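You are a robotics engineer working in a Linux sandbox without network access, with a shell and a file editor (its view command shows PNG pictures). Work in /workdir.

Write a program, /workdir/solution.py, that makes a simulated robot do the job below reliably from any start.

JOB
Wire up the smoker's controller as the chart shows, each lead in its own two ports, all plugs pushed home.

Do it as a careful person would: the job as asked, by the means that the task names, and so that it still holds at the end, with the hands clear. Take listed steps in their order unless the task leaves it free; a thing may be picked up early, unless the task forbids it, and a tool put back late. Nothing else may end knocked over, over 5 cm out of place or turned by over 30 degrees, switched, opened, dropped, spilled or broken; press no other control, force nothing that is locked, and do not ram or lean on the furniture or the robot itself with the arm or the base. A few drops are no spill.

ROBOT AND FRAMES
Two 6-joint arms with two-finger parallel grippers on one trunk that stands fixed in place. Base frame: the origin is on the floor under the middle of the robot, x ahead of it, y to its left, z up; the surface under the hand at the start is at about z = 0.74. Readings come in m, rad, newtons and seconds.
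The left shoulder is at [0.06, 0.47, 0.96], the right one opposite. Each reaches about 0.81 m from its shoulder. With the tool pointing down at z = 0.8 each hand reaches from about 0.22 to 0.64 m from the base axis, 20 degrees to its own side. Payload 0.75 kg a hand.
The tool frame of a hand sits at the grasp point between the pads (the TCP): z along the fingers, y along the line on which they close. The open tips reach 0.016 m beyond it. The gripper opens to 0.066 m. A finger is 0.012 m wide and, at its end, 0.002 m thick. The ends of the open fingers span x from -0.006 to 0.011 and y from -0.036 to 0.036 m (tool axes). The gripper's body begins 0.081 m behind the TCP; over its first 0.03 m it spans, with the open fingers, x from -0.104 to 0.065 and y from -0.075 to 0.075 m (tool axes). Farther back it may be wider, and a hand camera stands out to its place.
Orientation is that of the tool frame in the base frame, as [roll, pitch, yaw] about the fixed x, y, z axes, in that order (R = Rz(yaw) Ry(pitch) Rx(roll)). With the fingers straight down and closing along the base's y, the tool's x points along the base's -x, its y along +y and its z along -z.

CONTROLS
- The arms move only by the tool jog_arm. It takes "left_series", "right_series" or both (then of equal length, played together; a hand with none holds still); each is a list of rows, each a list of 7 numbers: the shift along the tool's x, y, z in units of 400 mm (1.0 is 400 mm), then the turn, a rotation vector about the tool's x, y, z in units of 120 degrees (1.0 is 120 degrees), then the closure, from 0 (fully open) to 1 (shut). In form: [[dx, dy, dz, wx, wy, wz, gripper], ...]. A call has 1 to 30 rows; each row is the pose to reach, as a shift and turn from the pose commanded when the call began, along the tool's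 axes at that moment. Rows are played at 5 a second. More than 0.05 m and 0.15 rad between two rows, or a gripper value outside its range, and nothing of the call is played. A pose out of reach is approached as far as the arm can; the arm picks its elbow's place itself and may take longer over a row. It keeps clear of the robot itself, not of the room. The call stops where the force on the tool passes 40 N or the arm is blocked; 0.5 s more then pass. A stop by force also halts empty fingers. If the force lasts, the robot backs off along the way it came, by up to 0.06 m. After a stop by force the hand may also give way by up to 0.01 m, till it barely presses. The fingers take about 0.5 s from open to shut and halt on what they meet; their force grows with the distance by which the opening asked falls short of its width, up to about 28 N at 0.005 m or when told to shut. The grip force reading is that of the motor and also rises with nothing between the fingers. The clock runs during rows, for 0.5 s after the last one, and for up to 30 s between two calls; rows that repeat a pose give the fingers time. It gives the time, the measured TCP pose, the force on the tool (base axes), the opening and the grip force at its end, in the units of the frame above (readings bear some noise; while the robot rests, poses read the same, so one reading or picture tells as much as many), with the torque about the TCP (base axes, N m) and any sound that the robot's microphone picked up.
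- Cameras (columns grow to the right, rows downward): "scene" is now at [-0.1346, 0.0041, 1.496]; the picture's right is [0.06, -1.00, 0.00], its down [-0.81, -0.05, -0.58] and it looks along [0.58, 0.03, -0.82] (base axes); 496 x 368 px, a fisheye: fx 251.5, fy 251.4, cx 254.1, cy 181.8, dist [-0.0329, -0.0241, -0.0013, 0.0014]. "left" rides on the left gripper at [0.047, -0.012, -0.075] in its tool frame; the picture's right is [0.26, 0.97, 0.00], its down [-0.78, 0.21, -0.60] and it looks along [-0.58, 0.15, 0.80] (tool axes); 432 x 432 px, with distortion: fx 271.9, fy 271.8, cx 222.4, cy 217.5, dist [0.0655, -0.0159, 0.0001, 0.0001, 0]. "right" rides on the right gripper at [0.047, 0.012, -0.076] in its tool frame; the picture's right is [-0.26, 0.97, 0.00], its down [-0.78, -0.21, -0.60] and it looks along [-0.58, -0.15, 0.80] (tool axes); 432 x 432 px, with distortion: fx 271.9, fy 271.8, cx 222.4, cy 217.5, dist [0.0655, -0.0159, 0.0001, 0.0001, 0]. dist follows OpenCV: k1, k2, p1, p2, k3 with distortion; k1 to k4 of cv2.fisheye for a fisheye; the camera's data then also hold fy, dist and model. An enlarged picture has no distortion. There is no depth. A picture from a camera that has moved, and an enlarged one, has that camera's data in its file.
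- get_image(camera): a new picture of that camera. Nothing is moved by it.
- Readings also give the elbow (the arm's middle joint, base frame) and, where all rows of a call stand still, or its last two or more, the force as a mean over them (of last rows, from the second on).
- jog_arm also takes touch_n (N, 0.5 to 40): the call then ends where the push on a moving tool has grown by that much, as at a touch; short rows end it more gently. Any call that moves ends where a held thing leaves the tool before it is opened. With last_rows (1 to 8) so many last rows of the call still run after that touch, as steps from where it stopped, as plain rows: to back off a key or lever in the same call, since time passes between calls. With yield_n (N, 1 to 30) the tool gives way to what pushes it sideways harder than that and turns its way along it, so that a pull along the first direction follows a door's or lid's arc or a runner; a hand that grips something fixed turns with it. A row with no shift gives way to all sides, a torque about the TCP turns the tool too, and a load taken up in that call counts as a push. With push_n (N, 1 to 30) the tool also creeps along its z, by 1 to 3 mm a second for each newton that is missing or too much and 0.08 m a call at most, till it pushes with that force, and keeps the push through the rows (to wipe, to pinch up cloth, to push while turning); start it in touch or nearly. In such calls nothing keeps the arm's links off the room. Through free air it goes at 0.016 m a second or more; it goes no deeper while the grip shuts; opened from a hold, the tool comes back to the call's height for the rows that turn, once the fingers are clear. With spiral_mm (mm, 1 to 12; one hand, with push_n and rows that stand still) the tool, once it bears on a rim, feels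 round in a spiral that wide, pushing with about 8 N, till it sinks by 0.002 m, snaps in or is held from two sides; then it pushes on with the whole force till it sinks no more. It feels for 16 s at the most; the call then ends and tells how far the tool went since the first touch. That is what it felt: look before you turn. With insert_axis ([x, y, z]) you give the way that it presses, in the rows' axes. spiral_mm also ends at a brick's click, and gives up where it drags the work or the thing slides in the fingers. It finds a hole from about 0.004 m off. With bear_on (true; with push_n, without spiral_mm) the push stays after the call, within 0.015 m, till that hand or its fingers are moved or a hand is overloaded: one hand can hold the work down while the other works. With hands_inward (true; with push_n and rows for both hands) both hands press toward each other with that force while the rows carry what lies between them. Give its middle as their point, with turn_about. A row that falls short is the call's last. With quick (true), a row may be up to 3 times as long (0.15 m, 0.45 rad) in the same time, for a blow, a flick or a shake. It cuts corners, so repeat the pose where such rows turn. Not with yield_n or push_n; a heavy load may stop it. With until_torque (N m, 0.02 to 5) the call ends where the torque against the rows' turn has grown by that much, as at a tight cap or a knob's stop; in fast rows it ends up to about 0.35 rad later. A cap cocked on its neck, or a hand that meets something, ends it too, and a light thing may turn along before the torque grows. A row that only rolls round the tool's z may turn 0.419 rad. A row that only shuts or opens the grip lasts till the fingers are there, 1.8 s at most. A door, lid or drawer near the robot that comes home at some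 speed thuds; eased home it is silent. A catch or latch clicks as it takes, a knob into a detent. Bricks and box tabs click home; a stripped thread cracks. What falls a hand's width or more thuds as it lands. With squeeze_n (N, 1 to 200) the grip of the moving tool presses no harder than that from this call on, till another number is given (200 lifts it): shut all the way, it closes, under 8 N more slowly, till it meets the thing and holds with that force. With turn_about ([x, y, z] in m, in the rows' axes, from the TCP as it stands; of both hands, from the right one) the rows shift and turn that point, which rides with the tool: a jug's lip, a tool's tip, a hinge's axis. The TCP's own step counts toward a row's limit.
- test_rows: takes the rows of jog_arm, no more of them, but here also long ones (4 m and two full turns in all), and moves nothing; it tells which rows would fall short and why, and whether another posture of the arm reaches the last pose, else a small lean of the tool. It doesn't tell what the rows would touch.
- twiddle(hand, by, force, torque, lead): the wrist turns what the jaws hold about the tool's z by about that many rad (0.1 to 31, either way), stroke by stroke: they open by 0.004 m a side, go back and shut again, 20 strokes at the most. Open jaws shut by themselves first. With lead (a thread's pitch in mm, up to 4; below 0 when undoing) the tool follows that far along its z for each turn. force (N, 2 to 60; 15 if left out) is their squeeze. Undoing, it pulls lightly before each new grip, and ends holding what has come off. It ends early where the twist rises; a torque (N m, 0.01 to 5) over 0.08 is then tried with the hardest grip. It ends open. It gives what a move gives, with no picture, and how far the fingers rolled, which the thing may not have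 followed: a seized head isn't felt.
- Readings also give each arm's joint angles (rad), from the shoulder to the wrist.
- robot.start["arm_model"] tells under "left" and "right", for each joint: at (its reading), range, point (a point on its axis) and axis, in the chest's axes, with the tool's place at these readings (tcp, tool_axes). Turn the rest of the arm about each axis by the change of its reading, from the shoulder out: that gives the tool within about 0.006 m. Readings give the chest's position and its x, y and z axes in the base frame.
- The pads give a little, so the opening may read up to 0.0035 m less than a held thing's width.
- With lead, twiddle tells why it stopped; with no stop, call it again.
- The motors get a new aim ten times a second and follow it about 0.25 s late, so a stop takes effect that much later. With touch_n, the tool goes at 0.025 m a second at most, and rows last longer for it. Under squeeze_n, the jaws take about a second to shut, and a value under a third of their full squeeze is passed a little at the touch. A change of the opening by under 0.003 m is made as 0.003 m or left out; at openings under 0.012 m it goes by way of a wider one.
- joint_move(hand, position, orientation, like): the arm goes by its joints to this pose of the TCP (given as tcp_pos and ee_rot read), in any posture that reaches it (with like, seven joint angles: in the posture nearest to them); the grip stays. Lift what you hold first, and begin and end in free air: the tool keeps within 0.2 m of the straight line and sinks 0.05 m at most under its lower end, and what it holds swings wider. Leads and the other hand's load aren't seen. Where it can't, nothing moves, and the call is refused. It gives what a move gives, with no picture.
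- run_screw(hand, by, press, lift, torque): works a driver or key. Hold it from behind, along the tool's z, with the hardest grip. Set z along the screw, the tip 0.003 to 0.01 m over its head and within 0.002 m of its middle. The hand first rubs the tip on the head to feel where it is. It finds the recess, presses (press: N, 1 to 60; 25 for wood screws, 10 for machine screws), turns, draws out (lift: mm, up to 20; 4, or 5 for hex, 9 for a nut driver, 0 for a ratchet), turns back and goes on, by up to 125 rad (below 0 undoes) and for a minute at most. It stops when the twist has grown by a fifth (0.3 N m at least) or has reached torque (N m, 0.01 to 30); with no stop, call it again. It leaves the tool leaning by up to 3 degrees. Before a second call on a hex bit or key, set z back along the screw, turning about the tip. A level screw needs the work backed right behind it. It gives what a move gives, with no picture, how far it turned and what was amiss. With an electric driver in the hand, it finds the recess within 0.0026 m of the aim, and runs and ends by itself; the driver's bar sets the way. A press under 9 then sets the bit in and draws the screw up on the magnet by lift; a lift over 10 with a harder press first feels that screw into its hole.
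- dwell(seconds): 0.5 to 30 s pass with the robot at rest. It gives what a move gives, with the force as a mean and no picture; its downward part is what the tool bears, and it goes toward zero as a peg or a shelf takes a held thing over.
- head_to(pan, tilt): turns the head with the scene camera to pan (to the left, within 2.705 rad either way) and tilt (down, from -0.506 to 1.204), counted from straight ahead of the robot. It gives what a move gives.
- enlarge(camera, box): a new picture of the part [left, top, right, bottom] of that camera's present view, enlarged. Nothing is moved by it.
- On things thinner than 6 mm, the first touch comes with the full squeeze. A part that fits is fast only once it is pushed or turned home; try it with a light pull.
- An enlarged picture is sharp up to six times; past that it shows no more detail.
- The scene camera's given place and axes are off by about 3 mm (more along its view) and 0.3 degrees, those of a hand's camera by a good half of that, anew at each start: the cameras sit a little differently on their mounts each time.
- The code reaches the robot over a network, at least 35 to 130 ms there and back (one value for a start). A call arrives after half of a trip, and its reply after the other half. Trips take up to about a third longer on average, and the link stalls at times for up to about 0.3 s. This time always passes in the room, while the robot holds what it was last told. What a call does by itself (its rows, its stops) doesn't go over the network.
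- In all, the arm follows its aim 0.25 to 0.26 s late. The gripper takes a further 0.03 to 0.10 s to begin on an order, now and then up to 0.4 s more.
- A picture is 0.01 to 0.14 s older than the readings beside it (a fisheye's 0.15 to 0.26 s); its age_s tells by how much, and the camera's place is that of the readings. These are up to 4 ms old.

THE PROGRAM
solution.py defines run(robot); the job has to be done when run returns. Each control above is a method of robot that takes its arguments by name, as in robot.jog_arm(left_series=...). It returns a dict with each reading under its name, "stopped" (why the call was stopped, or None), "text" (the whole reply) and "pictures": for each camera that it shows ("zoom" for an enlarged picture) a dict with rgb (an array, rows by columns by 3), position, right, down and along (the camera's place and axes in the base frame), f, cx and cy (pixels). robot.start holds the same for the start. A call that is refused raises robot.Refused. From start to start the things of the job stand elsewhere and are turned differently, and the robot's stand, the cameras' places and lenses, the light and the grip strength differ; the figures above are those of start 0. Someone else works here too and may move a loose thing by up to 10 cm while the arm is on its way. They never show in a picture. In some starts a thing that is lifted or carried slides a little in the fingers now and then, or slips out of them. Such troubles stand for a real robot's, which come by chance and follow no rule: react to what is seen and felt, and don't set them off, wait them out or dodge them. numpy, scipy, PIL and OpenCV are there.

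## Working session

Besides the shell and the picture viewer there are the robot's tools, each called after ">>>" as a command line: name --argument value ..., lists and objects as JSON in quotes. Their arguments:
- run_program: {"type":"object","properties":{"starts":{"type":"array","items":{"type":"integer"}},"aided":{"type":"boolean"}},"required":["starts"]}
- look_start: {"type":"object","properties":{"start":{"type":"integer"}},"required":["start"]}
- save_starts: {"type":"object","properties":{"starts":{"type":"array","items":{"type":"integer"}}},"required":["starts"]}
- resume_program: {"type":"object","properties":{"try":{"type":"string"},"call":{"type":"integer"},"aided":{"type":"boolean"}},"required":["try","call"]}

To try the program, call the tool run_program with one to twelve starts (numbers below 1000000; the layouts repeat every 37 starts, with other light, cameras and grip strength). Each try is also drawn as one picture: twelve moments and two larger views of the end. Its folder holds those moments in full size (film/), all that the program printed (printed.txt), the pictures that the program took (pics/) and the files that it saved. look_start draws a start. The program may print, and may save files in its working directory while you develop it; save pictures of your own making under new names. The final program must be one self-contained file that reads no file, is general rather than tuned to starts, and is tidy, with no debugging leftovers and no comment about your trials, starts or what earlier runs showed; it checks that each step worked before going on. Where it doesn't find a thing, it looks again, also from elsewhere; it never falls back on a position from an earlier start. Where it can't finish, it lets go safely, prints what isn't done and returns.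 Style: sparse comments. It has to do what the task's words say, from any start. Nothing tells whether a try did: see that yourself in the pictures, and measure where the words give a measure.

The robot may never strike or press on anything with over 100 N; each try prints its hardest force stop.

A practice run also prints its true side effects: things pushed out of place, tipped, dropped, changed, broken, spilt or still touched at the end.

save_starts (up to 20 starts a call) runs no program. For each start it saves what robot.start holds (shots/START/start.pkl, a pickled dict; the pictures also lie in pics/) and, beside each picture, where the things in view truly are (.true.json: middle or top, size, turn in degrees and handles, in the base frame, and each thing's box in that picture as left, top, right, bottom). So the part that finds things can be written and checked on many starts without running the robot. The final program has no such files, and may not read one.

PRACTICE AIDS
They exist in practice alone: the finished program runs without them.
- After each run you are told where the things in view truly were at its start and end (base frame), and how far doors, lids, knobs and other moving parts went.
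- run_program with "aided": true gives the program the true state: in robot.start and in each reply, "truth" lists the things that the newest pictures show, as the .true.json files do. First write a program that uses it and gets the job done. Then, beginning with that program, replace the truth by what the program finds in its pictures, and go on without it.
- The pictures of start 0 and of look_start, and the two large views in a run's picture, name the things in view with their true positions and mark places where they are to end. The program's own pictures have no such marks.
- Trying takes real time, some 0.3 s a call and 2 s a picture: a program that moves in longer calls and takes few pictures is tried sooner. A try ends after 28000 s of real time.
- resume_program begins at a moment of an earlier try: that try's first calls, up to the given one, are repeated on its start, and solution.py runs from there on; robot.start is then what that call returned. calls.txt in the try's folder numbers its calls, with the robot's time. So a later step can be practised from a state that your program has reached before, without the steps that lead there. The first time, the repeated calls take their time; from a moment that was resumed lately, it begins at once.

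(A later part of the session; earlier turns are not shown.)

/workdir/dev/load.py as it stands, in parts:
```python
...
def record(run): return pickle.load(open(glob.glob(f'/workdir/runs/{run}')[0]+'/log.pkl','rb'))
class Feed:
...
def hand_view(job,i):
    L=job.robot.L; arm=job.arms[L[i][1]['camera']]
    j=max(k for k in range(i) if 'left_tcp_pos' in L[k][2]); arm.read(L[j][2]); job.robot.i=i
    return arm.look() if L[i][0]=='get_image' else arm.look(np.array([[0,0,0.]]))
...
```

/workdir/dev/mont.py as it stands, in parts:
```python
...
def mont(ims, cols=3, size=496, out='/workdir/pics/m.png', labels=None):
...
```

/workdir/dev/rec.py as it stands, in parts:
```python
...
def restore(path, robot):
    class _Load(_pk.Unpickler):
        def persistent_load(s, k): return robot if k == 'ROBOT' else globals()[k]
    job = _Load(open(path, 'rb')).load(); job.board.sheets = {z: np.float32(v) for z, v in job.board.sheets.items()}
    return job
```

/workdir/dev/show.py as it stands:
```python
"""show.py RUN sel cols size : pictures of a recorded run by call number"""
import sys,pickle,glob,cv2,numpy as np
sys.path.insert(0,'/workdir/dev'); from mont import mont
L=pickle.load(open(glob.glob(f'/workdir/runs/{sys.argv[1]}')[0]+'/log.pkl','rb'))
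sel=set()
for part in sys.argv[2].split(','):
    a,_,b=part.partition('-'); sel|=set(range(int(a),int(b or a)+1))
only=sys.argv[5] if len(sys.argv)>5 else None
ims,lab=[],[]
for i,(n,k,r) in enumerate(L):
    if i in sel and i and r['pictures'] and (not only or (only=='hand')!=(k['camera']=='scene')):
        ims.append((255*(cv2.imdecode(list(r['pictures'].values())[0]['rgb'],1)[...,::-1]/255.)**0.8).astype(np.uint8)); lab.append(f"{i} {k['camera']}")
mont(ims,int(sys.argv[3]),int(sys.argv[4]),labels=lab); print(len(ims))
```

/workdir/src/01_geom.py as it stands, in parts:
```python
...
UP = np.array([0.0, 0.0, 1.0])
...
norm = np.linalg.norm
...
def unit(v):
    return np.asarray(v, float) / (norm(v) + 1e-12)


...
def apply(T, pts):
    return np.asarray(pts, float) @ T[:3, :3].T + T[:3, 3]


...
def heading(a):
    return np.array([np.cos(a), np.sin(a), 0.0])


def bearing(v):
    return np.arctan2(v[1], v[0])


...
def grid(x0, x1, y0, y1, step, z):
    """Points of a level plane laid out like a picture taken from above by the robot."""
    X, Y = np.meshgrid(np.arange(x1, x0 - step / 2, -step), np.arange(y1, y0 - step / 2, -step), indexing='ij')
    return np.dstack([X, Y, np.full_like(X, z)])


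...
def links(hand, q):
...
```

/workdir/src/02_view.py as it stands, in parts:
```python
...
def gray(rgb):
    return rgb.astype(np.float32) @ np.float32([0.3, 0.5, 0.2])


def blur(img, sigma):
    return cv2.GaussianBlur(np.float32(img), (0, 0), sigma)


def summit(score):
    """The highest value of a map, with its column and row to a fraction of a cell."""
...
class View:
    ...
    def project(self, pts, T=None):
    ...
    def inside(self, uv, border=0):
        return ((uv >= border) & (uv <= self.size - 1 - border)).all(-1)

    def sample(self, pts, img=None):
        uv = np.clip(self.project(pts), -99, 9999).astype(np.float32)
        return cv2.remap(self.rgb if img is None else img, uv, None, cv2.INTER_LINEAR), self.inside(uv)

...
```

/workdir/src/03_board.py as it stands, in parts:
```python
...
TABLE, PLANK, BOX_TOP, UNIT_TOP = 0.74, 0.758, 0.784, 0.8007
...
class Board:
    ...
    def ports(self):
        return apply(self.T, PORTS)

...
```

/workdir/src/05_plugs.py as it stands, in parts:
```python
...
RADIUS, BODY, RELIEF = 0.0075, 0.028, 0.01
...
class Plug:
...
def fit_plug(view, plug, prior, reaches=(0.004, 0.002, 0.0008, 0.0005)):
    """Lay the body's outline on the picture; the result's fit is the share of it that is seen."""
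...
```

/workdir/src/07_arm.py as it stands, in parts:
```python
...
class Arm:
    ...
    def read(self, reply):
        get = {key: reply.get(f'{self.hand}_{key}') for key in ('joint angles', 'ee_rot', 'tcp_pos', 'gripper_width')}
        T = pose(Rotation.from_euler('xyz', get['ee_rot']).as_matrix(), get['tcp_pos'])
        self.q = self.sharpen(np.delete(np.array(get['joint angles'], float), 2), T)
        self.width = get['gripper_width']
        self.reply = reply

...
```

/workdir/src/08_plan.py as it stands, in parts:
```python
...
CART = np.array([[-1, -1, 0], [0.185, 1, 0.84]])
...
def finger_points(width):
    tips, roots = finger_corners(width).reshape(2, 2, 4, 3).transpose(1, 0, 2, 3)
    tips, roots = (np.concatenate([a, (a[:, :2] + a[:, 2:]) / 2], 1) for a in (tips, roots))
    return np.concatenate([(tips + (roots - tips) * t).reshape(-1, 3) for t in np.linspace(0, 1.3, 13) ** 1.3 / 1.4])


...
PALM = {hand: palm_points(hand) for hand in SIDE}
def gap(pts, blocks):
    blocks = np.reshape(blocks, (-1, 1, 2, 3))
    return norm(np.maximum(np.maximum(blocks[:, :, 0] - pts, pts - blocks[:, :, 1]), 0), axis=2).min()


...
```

View /workdir/pics/m1.png

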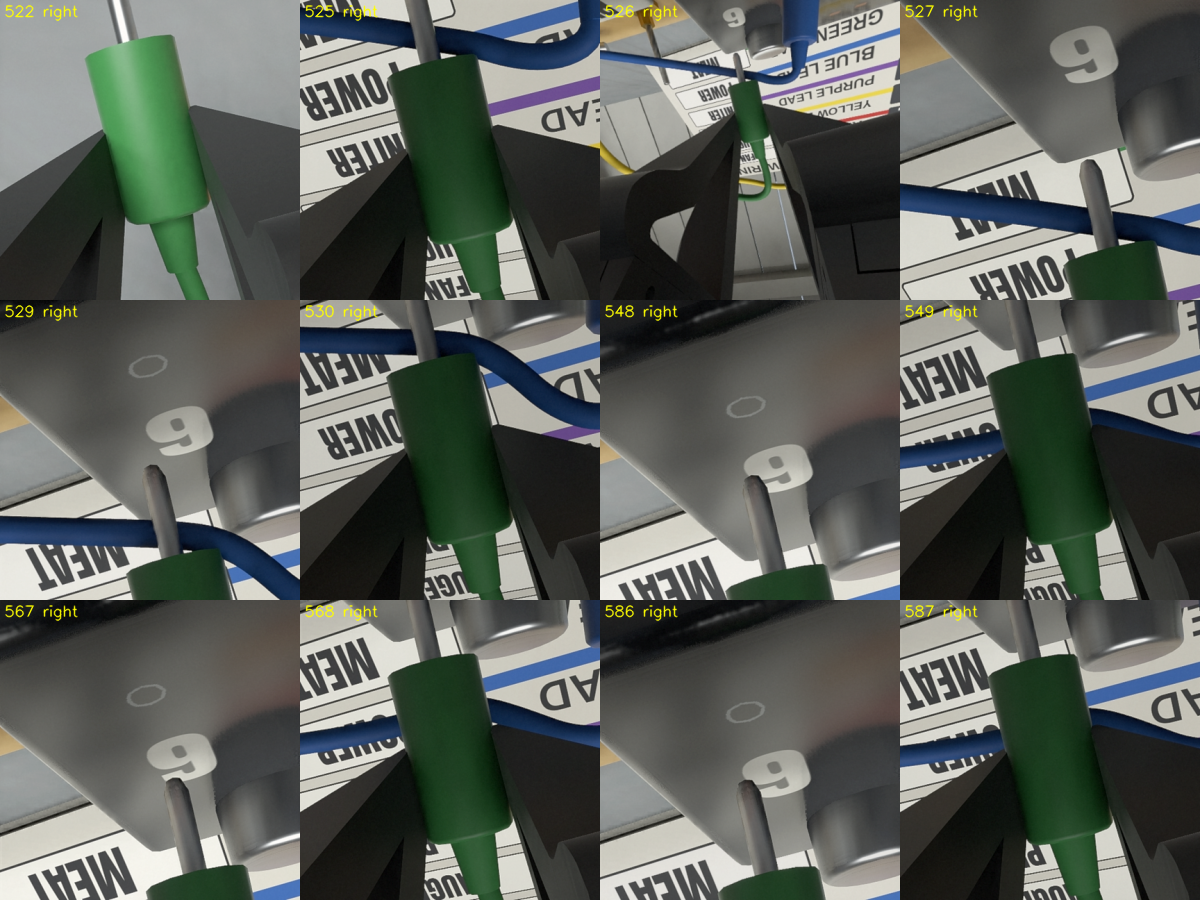

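View /workdir/pics/m.png

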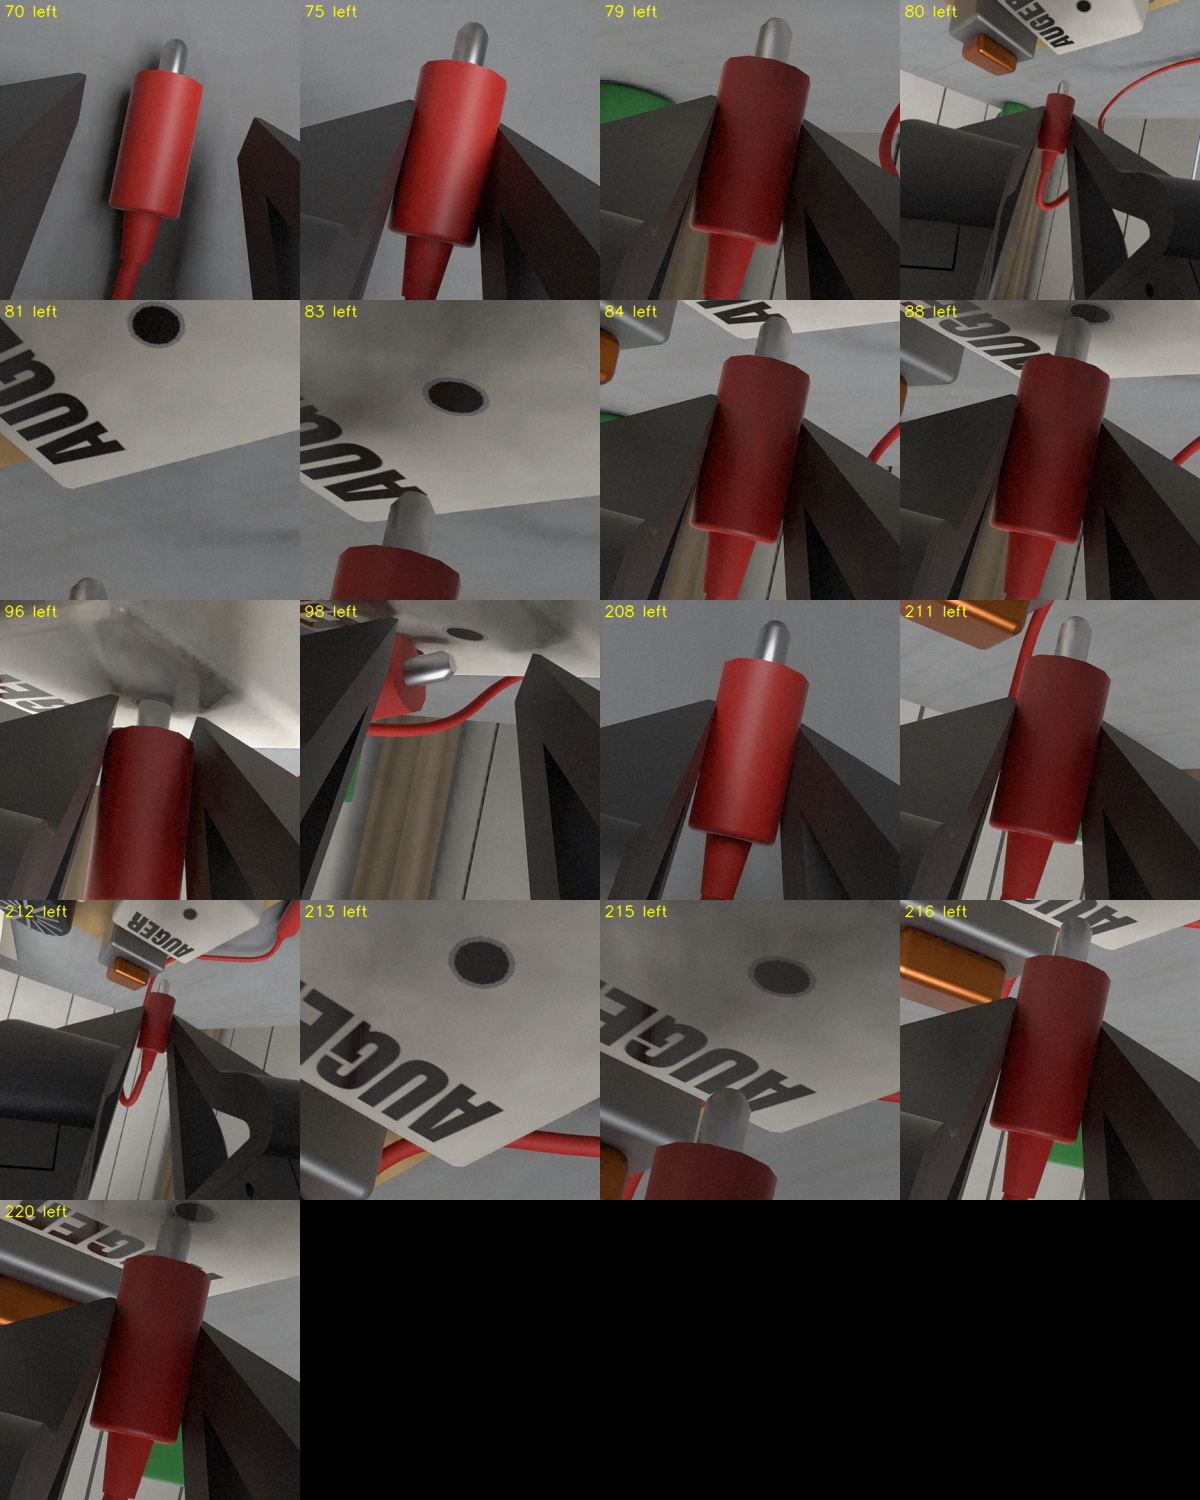

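```bash
cd /workdir; cat > dev/ports.py <<'E'
exec(open('/workdir/dev/load.py').read())
import re
def port_views(runs):
    "every hand picture taken while a plug is at a port: (job, arm, port, index, kind, view)"
    for run in runs:
        L=record(run); d=glob.glob(f'/workdir/runs/{run}')[0]
        job=restore(sorted(glob.glob(d+'/state_*.pkl'))[0],Feed(L))
        for a in job.arms.values(): a.robot=job.robot
        txt=open(d+'/printed.txt').read()
        moves=[(int(m[1]),m[2],m[3],m[4]) for m in re.finditer(r'MOVE (\d+) (\w+) (\w+) .*? port (\w+)',txt)]
        for (n,hand,colour,port),nx in zip(moves,moves[1:]+[(len(L),)]):
            if port=='None': continue
            port=int(port); out=[]
            for i in range(n,nx[0]):
                if L[i][0] in('enlarge','get_image') and L[i][1]['camera']==hand:
                    v=hand_view(job,i); arm=job.arms[hand]
                    if norm(arm.T[:3,3]-job.board.ports[port])<0.09 and arm.T[2,2]>-0.8: out.append((i,L[i][0],v,arm.T,arm.width))
            if out: yield run,job,job.arms[hand],colour,port,out
if __name__=='__main__':
    ims=[];lab=[]
    for run,job,arm,colour,port,out in port_views(['019_start2','019_start5','019_start7']):
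        c=[o for o in out if o[1]=='enlarge']
        i,_,v,T,w=c[2]
        cells=grid(-.012,.012,-.012,.012,.0001,0)+job.board.ports[port]
        ims.append(v.sample(cells)[0][...,::-1]); lab.append(f'{run[-1]} {i} p{port} {arm.hand[0]}')
    mont(ims,8,150,labels=lab)
E
python3 dev/ports.py; head -2 runs/019_start{0,2,5}/printed.txt
```

```text
==> runs/019_start0/printed.txt <==
left 7 [ 0.  0.1 -0.5 0.2 -0.3 2.2] [-1.2 0.9 -0.4 0.9 0.4 -1. -0.2 1.2 0.4]
right 7 [ 1.2 0.2 0.1 -5.2 -2.5 5.2] [-7.5 6.9 -0.2 -0.2 -0.5 -3.8 1.4 -2.3 -1.1]

==> runs/019_start2/printed.txt <==
left 7 [ 0.3 -0.1 0.1 -3. -0.5 -0.3] [ 1.5 -9.5 -1.1 0.1 -1.  0.2 0.6 1.  0.8]
right 7 [-0.9 0.2 -0.3 0.6 -2.4 2.6] [-9.6 0.5 -0.3 -0.5 0.9 1.  1.4 1.3 1.4]

==> runs/019_start5/printed.txt <==
left 7 [-0.75 -0.44 0.56 1.57 -0.27 0.14] [ 0.8 -1.6 0.1 -1.  0. -0.7 -1.2 1.4 1.3]
right 7 [-1.2 -0.4 0.3 2.5 1.  0.1] [ 3.2 -0.2 -0.9 -0.7 -0.4 1.1 1.5 0.5 0.6]
```

View /workdir/pics/m.png

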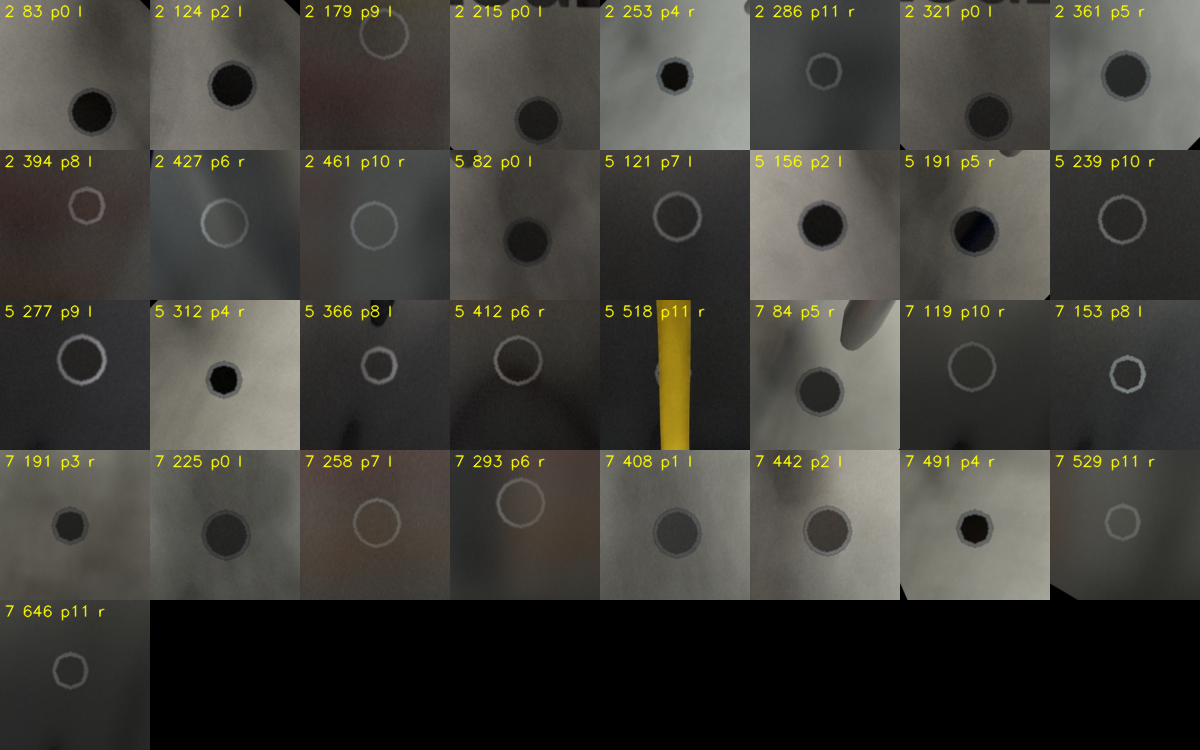

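```bash
cd /workdir; cat >> src/04_locate.py <<'E'


def find_ring(view, place, radius, light, reach):
    """The middle of the ring round a port, ranged by its width; gives how much of it is seen, and the place."""
    step, half, grey = 0.00015, 0.00033, gray(view.rgb)
    edges = ((-half, 1), (half, -1 if light else 1))
    cells = grid(-reach - 0.0048, reach + 0.0048, -reach - 0.0048, reach + 0.0048, step, 0) + place
    slopes = np.array(np.gradient(blur(view.sample(cells, grey)[0], 1.3)))
    slopes /= norm(slopes, axis=0) + 0.25
    offsets = np.mgrid[-32:33, -32:33] * step
    r, best = norm(offsets, axis=0) + 1e-9, (-1.0, None, radius)
    for size in radius * np.array([0.93, 1, 1.07]):
        band = sum(sign * np.exp(-((r - size - d) / 0.0002) ** 2) for d, sign in edges)
        patterns = np.float32(offsets / r * band / np.abs(band).sum())
        fit, (col, row) = summit(sum(cv2.matchTemplate(a, b, cv2.TM_CCORR) for a, b in zip(slopes, patterns)))
        if fit > best[0]:
            best = fit, cells[32, 32] - np.array([row, col, 0]) * step, size
    fit, centre, size = best
    turns = np.linspace(0, 2 * np.pi, 72, endpoint=False)
    spokes = np.array([heading(a + bearing(place - view.eye)) for a in turns])
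    along = np.arange(-30, 31) * 0.00004
    slope = np.gradient(blur(view.sample(centre + spokes[:, None] * (size + along[:, None]), grey)[0], (1.5)), axis=1)
    score = sum(sign * ndimage.shift(slope, (0, -d / 0.00004), order=1) for d, sign in edges)
    score = blur(score, 1.5)[:, 14:-14]
    found, terms = along[14:-14][score.argmax(1)], np.c_[spokes[:, :2], np.ones(72), np.cos(turns) ** 2]
    sol = least_squares(lambda x: np.r_[terms @ x - found / 0.00008, x[3] / 2], np.zeros(4), loss='cauchy')
    x = sol.x * 0.00008
    seen = centre + np.r_[x[:2], 0]
    view.dbg = fit, size + x[2], seen
    return fit * (np.mean(np.abs(sol.fun[:72]) < 2) > 0.55), view.eye + (seen - view.eye) * radius / (size + x[2])
E
cat > dev/p2.py <<'E'
exec(open('/workdir/dev/ports.py').read().split("if __name__")[0])
for run,job,arm,colour,port,out in port_views(['019_start0','019_start2','019_start5','019_start7']):
    thin=colour in('yellow','green'); radius=0.0026 if thin else 0.0036; P=job.board.ports[port]
    res=[]; stand=None
    for i,kind,v,T,w in out:
        if kind!='enlarge': continue
        if w>0.02:
            best=None
            for dz in (0,.004,-.004):
                g=Plug(colour,(res[-1][1] if res else P)+UP*(BODY/2+dz),-UP); f=fit_plug(v,g,lambda p:np.r_[(p.centre-g.centre)/0.01,(p.axis-g.axis)/0.2])
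                if best is None or f.fit>best.fit: best=f
            stand=best
        elif v.inside(v.project(P),60) and T[2,3]-P[2]>0.025:
            fit,c=find_ring(v,P,radius,port>=6,0.012)
            if len(res)<2: res.append((fit,c,v.dbg,v.eye))
    s=f'{run[-1]} {colour[:3]} p{port:2d} {arm.hand[0]} '
    for fit,c,dbg,eye in res: s+=f'| {fit:.2f} {np.round((c-P)*1000,1)} '
    if stand is not None and res and stand.fit>.5:
        c,eye=res[-1][1],res[-1][3]; d=stand.face-c; u=unit(c-eye)
        s+=f'| stand-ring {np.round(d*1000,1)} ray {d@u*1000:.1f} r {radius*1000*(1+d@u/norm(c-eye)):.3f}'
    print(s.replace('  ',' '))
E
python3 dev/p2.py
```

```text
0 pur p 2 l | 0.97 [-0.4 0.6 0.6] | 0.96 [-0.8 0.7 0.3] | stand-ring [ 1.6 0.9 -1.1] ray 2.1 r 3.668
0 ora p 6 r | 0.90 [2.1 1.1 1.8] | 0.91 [2.6 1.6 1.7] 
0 ora p 6 r | 0.93 [2.3 1.2 1.5] | 0.91 [2.3 1.6 1.7] 
2 red p 0 l | 0.96 [-4.6 -0.5 -1. ] | 0.95 [-4.7 -1.2 -1.1] 
2 pur p 2 l | 0.97 [-2. -0.9 0.6] | 0.96 [-1.9 -1.4 0.2] | stand-ring [ 2.  2. -0.8] ray 2.9 r 3.694
2 pur p 9 l | 0.91 [ 2.8 -1.1 1.2] | 0.88 [ 3.3 -1.3 1.4] | stand-ring [-1.4 -0.3 0.3] ray -1.4 r 3.552
2 red p 0 l | 0.96 [-5.2 -1.1 -0.7] | 0.93 [-5.2 -1. -1.4] 
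2 gre p 4 r | 0.97 [-0.9 0.8 0.6] | stand-ring [ 0.5 -0.7 -1.1] ray 1.3 r 2.632
2 gre p11 r | 0.92 [ 0.7 0.1 -0.1] | stand-ring [-0.5 -0.3 0.1] ray -0.5 r 2.589
2 red p 0 l | 0.95 [-4.8 -0.8 -1.3] | 0.93 [-4.7 -1.1 -1.3] 
2 blu p 5 r | 0.97 [-0.6 0.5 0.3] | 0.96 [-1.1 0.4 0.7] | stand-ring [ 1.6 -0.8 -1.7] ray 2.5 r 3.681
2 yel p 8 l | 0.91 [ 1.9 -1.6 0.5] | stand-ring [-1.7 0.2 -3. ] ray -0.2 r 2.594
2 ora p 6 r | 0.93 [ 1.5 0.6 -0.5] | stand-ring [-0.9 -0.2 1. ] ray -1.2 r 3.560
2 blu p10 r | 0.93 [ 1.2 -0.1 -0.7] | stand-ring [-2.3 0.1 0.9] ray -2.4 r 3.521
5 red p 0 l | 0.95 [-1.6 0.1 -0.4] | 0.93 [-2.1 -0.1 -0.3] | stand-ring [ 1.3 0.4 -0.3] ray 1.3 r 3.643
5 red p 7 l | 0.95 [ 1.5 -0.4 -0.1] | stand-ring [-2.2 0.3 0.8] ray -2.3 r 3.527
5 pur p 2 l | 0.97 [-0.6 -0.1 0.2] | 0.97 [-0.6 -0.1 0.4] | stand-ring [ 2.2 1.5 -1.4] ray 3.0 r 3.695
5 blu p 5 r | 0.97 [-0.9 0.1 -0.1] | 0.95 [-1. -0. -0.1] | stand-ring [ 0.9 -0.4 -0.6] ray 1.1 r 3.638
5 blu p10 r | 0.96 [ 1.1 0.1 -0.2] | 0.96 [ 1.1 0.4 -0.1] | stand-ring [-1.4 0.3 0.6] ray -1.5 r 3.552
5 pur p 9 l | 0.97 [ 2. -0.6 -0.1] | 0.96 [ 1.8 -0.8 0.5] | stand-ring [-1.3 0.8 0.5] ray -1.5 r 3.551
5 gre p 4 r | 0.97 [-0.7 0.2 0.1] | 0.97 [-0.8 0.2 0. ] | stand-ring [ 1.1 -0.8 -0.6] ray 1.5 r 2.634
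5 yel p 8 l | 0.95 [ 1.9 -0.8 -0.2] | stand-ring [-2.5 0.3 1.1] ray -2.7 r 2.539
5 ora p 6 r | 0.96 [1.4 0.9 0.5] | 0.94 [2.1 1. 0.1] | stand-ring [-1.2 -0.2 0.8] ray -1.4 r 3.554
5 gre p11 r | 0.29 [-4.  0.7 4.4] | 0.24 [5.5 3.9 3.9] | stand-ring [-5.4 -3.5 -3.9] ray -1.5 r 2.565
7 blu p 5 r | 0.97 [-1.7 0.5 -0.2] | 0.95 [-2.1 0.5 -0.4] | stand-ring [ 2.1 -0.5 -0.8] ray 2.2 r 3.672
7 blu p10 r | 0.96 [1.1 0.3 0. ] | 0.94 [ 1.6 0.4 -0.2] | stand-ring [-1.6 0.1 0.8] ray -1.8 r 3.542
7 yel p 8 l | 0.95 [ 0.7 -0.7 -0.4] | stand-ring [-2.4 1.2 1. ] ray -2.8 r 2.532
7 yel p 3 r | 0.94 [-0.6 0.8 0.3] | stand-ring [ 0.4 -0. -0.5] ray 0.6 r 2.614
7 red p 0 l | 0.96 [-1.6 -0.4 0.3] | 0.93 [-1.7 -0.2 0. ] | stand-ring [ 0.1 -0.3 -0.5] ray 0.3 r 3.609
7 red p 7 l | 0.94 [ 1.5 -0.3 -0.6] | stand-ring [-2.4 0.2 -3.3] ray -0.8 r 3.573
7 ora p 6 r | 0.92 [3.3 0.7 0.1] | 0.90 [3.2 0.8 0.3] | stand-ring [-2.4 -0.1 0.6] ray -2.5 r 3.517
7 ora p 1 l | 0.92 [-1.3 -0.4 0. ] | stand-ring [ 0.9 0.3 -0.3] ray 1.0 r 3.636
7 pur p 2 l | 0.94 [-1.2 -0.4 0.2] | stand-ring [ 0.9 0.2 -0.9] ray 1.2 r 3.641
7 gre p 4 r | 0.96 [-1.4 0.9 0.7] | stand-ring [ 1.1 -1.2 2.4] ray 0.2 r 2.606
7 gre p11 r | 0.92 [ 2.2 0.2 -0.8] | 0.92 [ 2.5 0.2 -0.4] 
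7 gre p11 r | 0.95 [ 1.7 0. -0.6] | 0.94 [ 2.3 0.5 -1. ] | stand-ring [-2.6 0.  1.2] ray -2.8 r 2.535
```

```bash
cd /workdir; python3 - <<'E'
exec(open('/workdir/dev/load.py').read())
L=record('019_start7'); job=restore('runs/019_start7/state_454.pkl',Feed(L)); arm=job.arms['right']
for i in list(range(457,470))+list(range(472,486)):
    n,k,r=L[i]
    if n=='jog_arm':
        arm.read(r); T=arm.T
        pts=apply(T,PALM['right']); fp=apply(T,finger_points(arm.width)); el,wr,_=links('right',arm.q)
        print(i,len(k['right_series']),T[:3,3],np.round(r['right_force']),r['right_gripper_width'],'cart',round(gap(pts,CART),3),round(gap(fp,CART),3),'table',round(pts[:,2].min()-TABLE,3),round(fp[:,2].min()-TABLE,4),np.round(arm.q,2),(r['stopped'] or '')[:40],r.get('heard'))
print(L[469][2]['text'][:900])
E
python3 dev/show.py 019_start7 457-486 4 300 hand
```

```text
458 12 [ 0.2499 -0.5186  0.8334] [4. 1. 6.] 0.0236 cart 0.047 0.044 table 0.1 0.0792 [ 0.25  0.14  2.48 -0.57  1.1  -0.47]  None
459 3 [ 0.2496 -0.5189  0.8331] [-0.  0. -1.] 0.0395 cart 0.046 0.036 table 0.1 0.0789 [ 0.25  0.14  2.48 -0.57  1.1  -0.47]  None
461 4 [ 0.2446 -0.5163  0.7837] [-7. -3.  6.] 0.0426 cart 0.014 0.027 table 0.05 0.0294 [ 0.26  0.34  2.49 -0.64  0.95 -0.33]  None
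463 1 [ 0.2471 -0.5151  0.7644] [-7. -0.  7.] 0.0426 cart 0.008 0.029 table 0.03 0.0102 [ 0.27  0.42  2.47 -0.67  0.9  -0.27]  None
465 4 [ 0.2472 -0.5155  0.7529] [-4.  1. 18.] 0.0428 cart 0.008 0.029 table 0.02 -0.0013 [ 0.26  0.47  2.47 -0.68  0.86 -0.24]  None
466 4 [ 0.2474 -0.5159  0.753 ] [2. 0. 2.] 0.0192 cart 0.008 0.04 table 0.019 -0.0012 [ 0.26  0.47  2.47 -0.69  0.86 -0.23] stopped in row 1 (right hand): the force None
467 3 [ 0.2473 -0.5157  0.753 ] [ 0. -2.  0.] 0.0238 cart 0.008 0.038 table 0.019 -0.0012 [ 0.26  0.47  2.47 -0.69  0.86 -0.23]  None
468 6 [ 0.2649 -0.4749  0.8069] [-3. -3. -9.] 0.0241 cart 0.043 0.057 table 0.073 0.0526 [ 0.38  0.3   2.37 -0.49  1.1  -0.37]  None
469 16 [ 0.2974 -0.5421  1.036 ] [-8.  4. -7.] 0.0241 cart 0.278 0.208 table 0.373 0.2798 [-0.32 -0.34  2.    0.04  1.52 -0.33]  None
473 8 [ 0.2522 -0.5278  0.835 ] [ 4. -1.  6.] 0.0241 cart 0.083 0.047 table 0.118 0.0798 [ 0.01  0.13  2.38 -0.34  1.13 -0.43]  None
474 3 [ 0.2517 -0.5276  0.8342] [-1.  1.  0.] 0.0401 cart 0.082 0.041 table 0.117 0.0789 [ 0.01  0.14  2.38 -0.35  1.12 -0.43]  None
476 4 [ 0.2478 -0.5229  0.7844] [3. 2. 6.] 0.0502 cart 0.046 0.035 table 0.066 0.0291 [ 0.01  0.32  2.39 -0.35  0.97 -0.33]  None
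478 1 [ 0.2476 -0.5239  0.7652] [4. 1. 6.] 0.0502 cart 0.038 0.035 table 0.048 0.01 [ 0.    0.38  2.39 -0.37  0.9  -0.28]  None
480 4 [ 0.2476 -0.5263  0.7542] [-7.  2. 13.] 0.0502 cart 0.036 0.035 table 0.037 -0.001 [-0.01  0.42  2.39 -0.39  0.86 -0.27]  None
481 4 [ 0.247  -0.5258  0.7538] [-4.  5. 14.] 0.0137 cart 0.036 0.045 table 0.037 -0.0014 [-0.01  0.43  2.39 -0.39  0.86 -0.27]  None
482 4 [ 0.2631 -0.5254  0.8028] [-4.  1. -9.] 0.0137 cart 0.068 0.061 table 0.087 0.0475 [-0.01  0.27  2.34 -0.33  1.04 -0.36]  None
484 30 [ 0.3304 -0.4084  1.0833] [ 4. -0.  5.] 0.0137 cart 0.22 0.238 table 0.306 0.3237 [ 0.97 -0.46  2.44 -1.3   1.47  2.28]  None
485 6 [ 0.3487 -0.3582  1.0716] [-2. -7. -0.] 0.0137 cart 0.178 0.223 table 0.271 0.2948 [ 1.05 -0.21  2.44 -1.51  1.55  2.84]  None
time: 606.6
left_tcp_pos: [0.301, 0.5393, 1.0435]
left_ee_rot: [3.141, -0.016, 3.089]
left_force: [-1.6, -0.1, -0.3]
left_ft_torque: [0.07, -0.06, 0.01]
left_gripper_width: 0.0236
left_gripper_force: 0.0
left_joint angles: [-0.276, -0.346, 0.0, 1.981, -0.005, 1.52, -0.328]
left_elbow: [0.016, 0.4578, 1.2619]
right_tcp_pos: [0.2965, -0.541, 1.0368]
right_ee_rot: [3.093, -0.028, -3.136]
right_force: [-8.3, 4.3, -7.4]
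right_ft_torque: [-0.16, -0.23, -0.02]
right_gripper_width: 0.0241
right_gripper_force: 0.1
right_joint angles: [-0.323, -0.339, 0.0, 1.997, 0.037, 1.525, -0.33]
right_elbow: [0.0189, -0.456, 1.2629]
right joints allow a turn about the tool's z of: [3.316, -2.618]
chest position: [0.0001, -0.0002, 0.9602]
chest axes: [[1.0, 0.0, 0.0], [0.0, 1.0, 0.0], [0.0, 0.0, 1.0]]
head pan, tilt: [0.0, 0.852]
stops so far: 1, the hardest at 40 N
7
```

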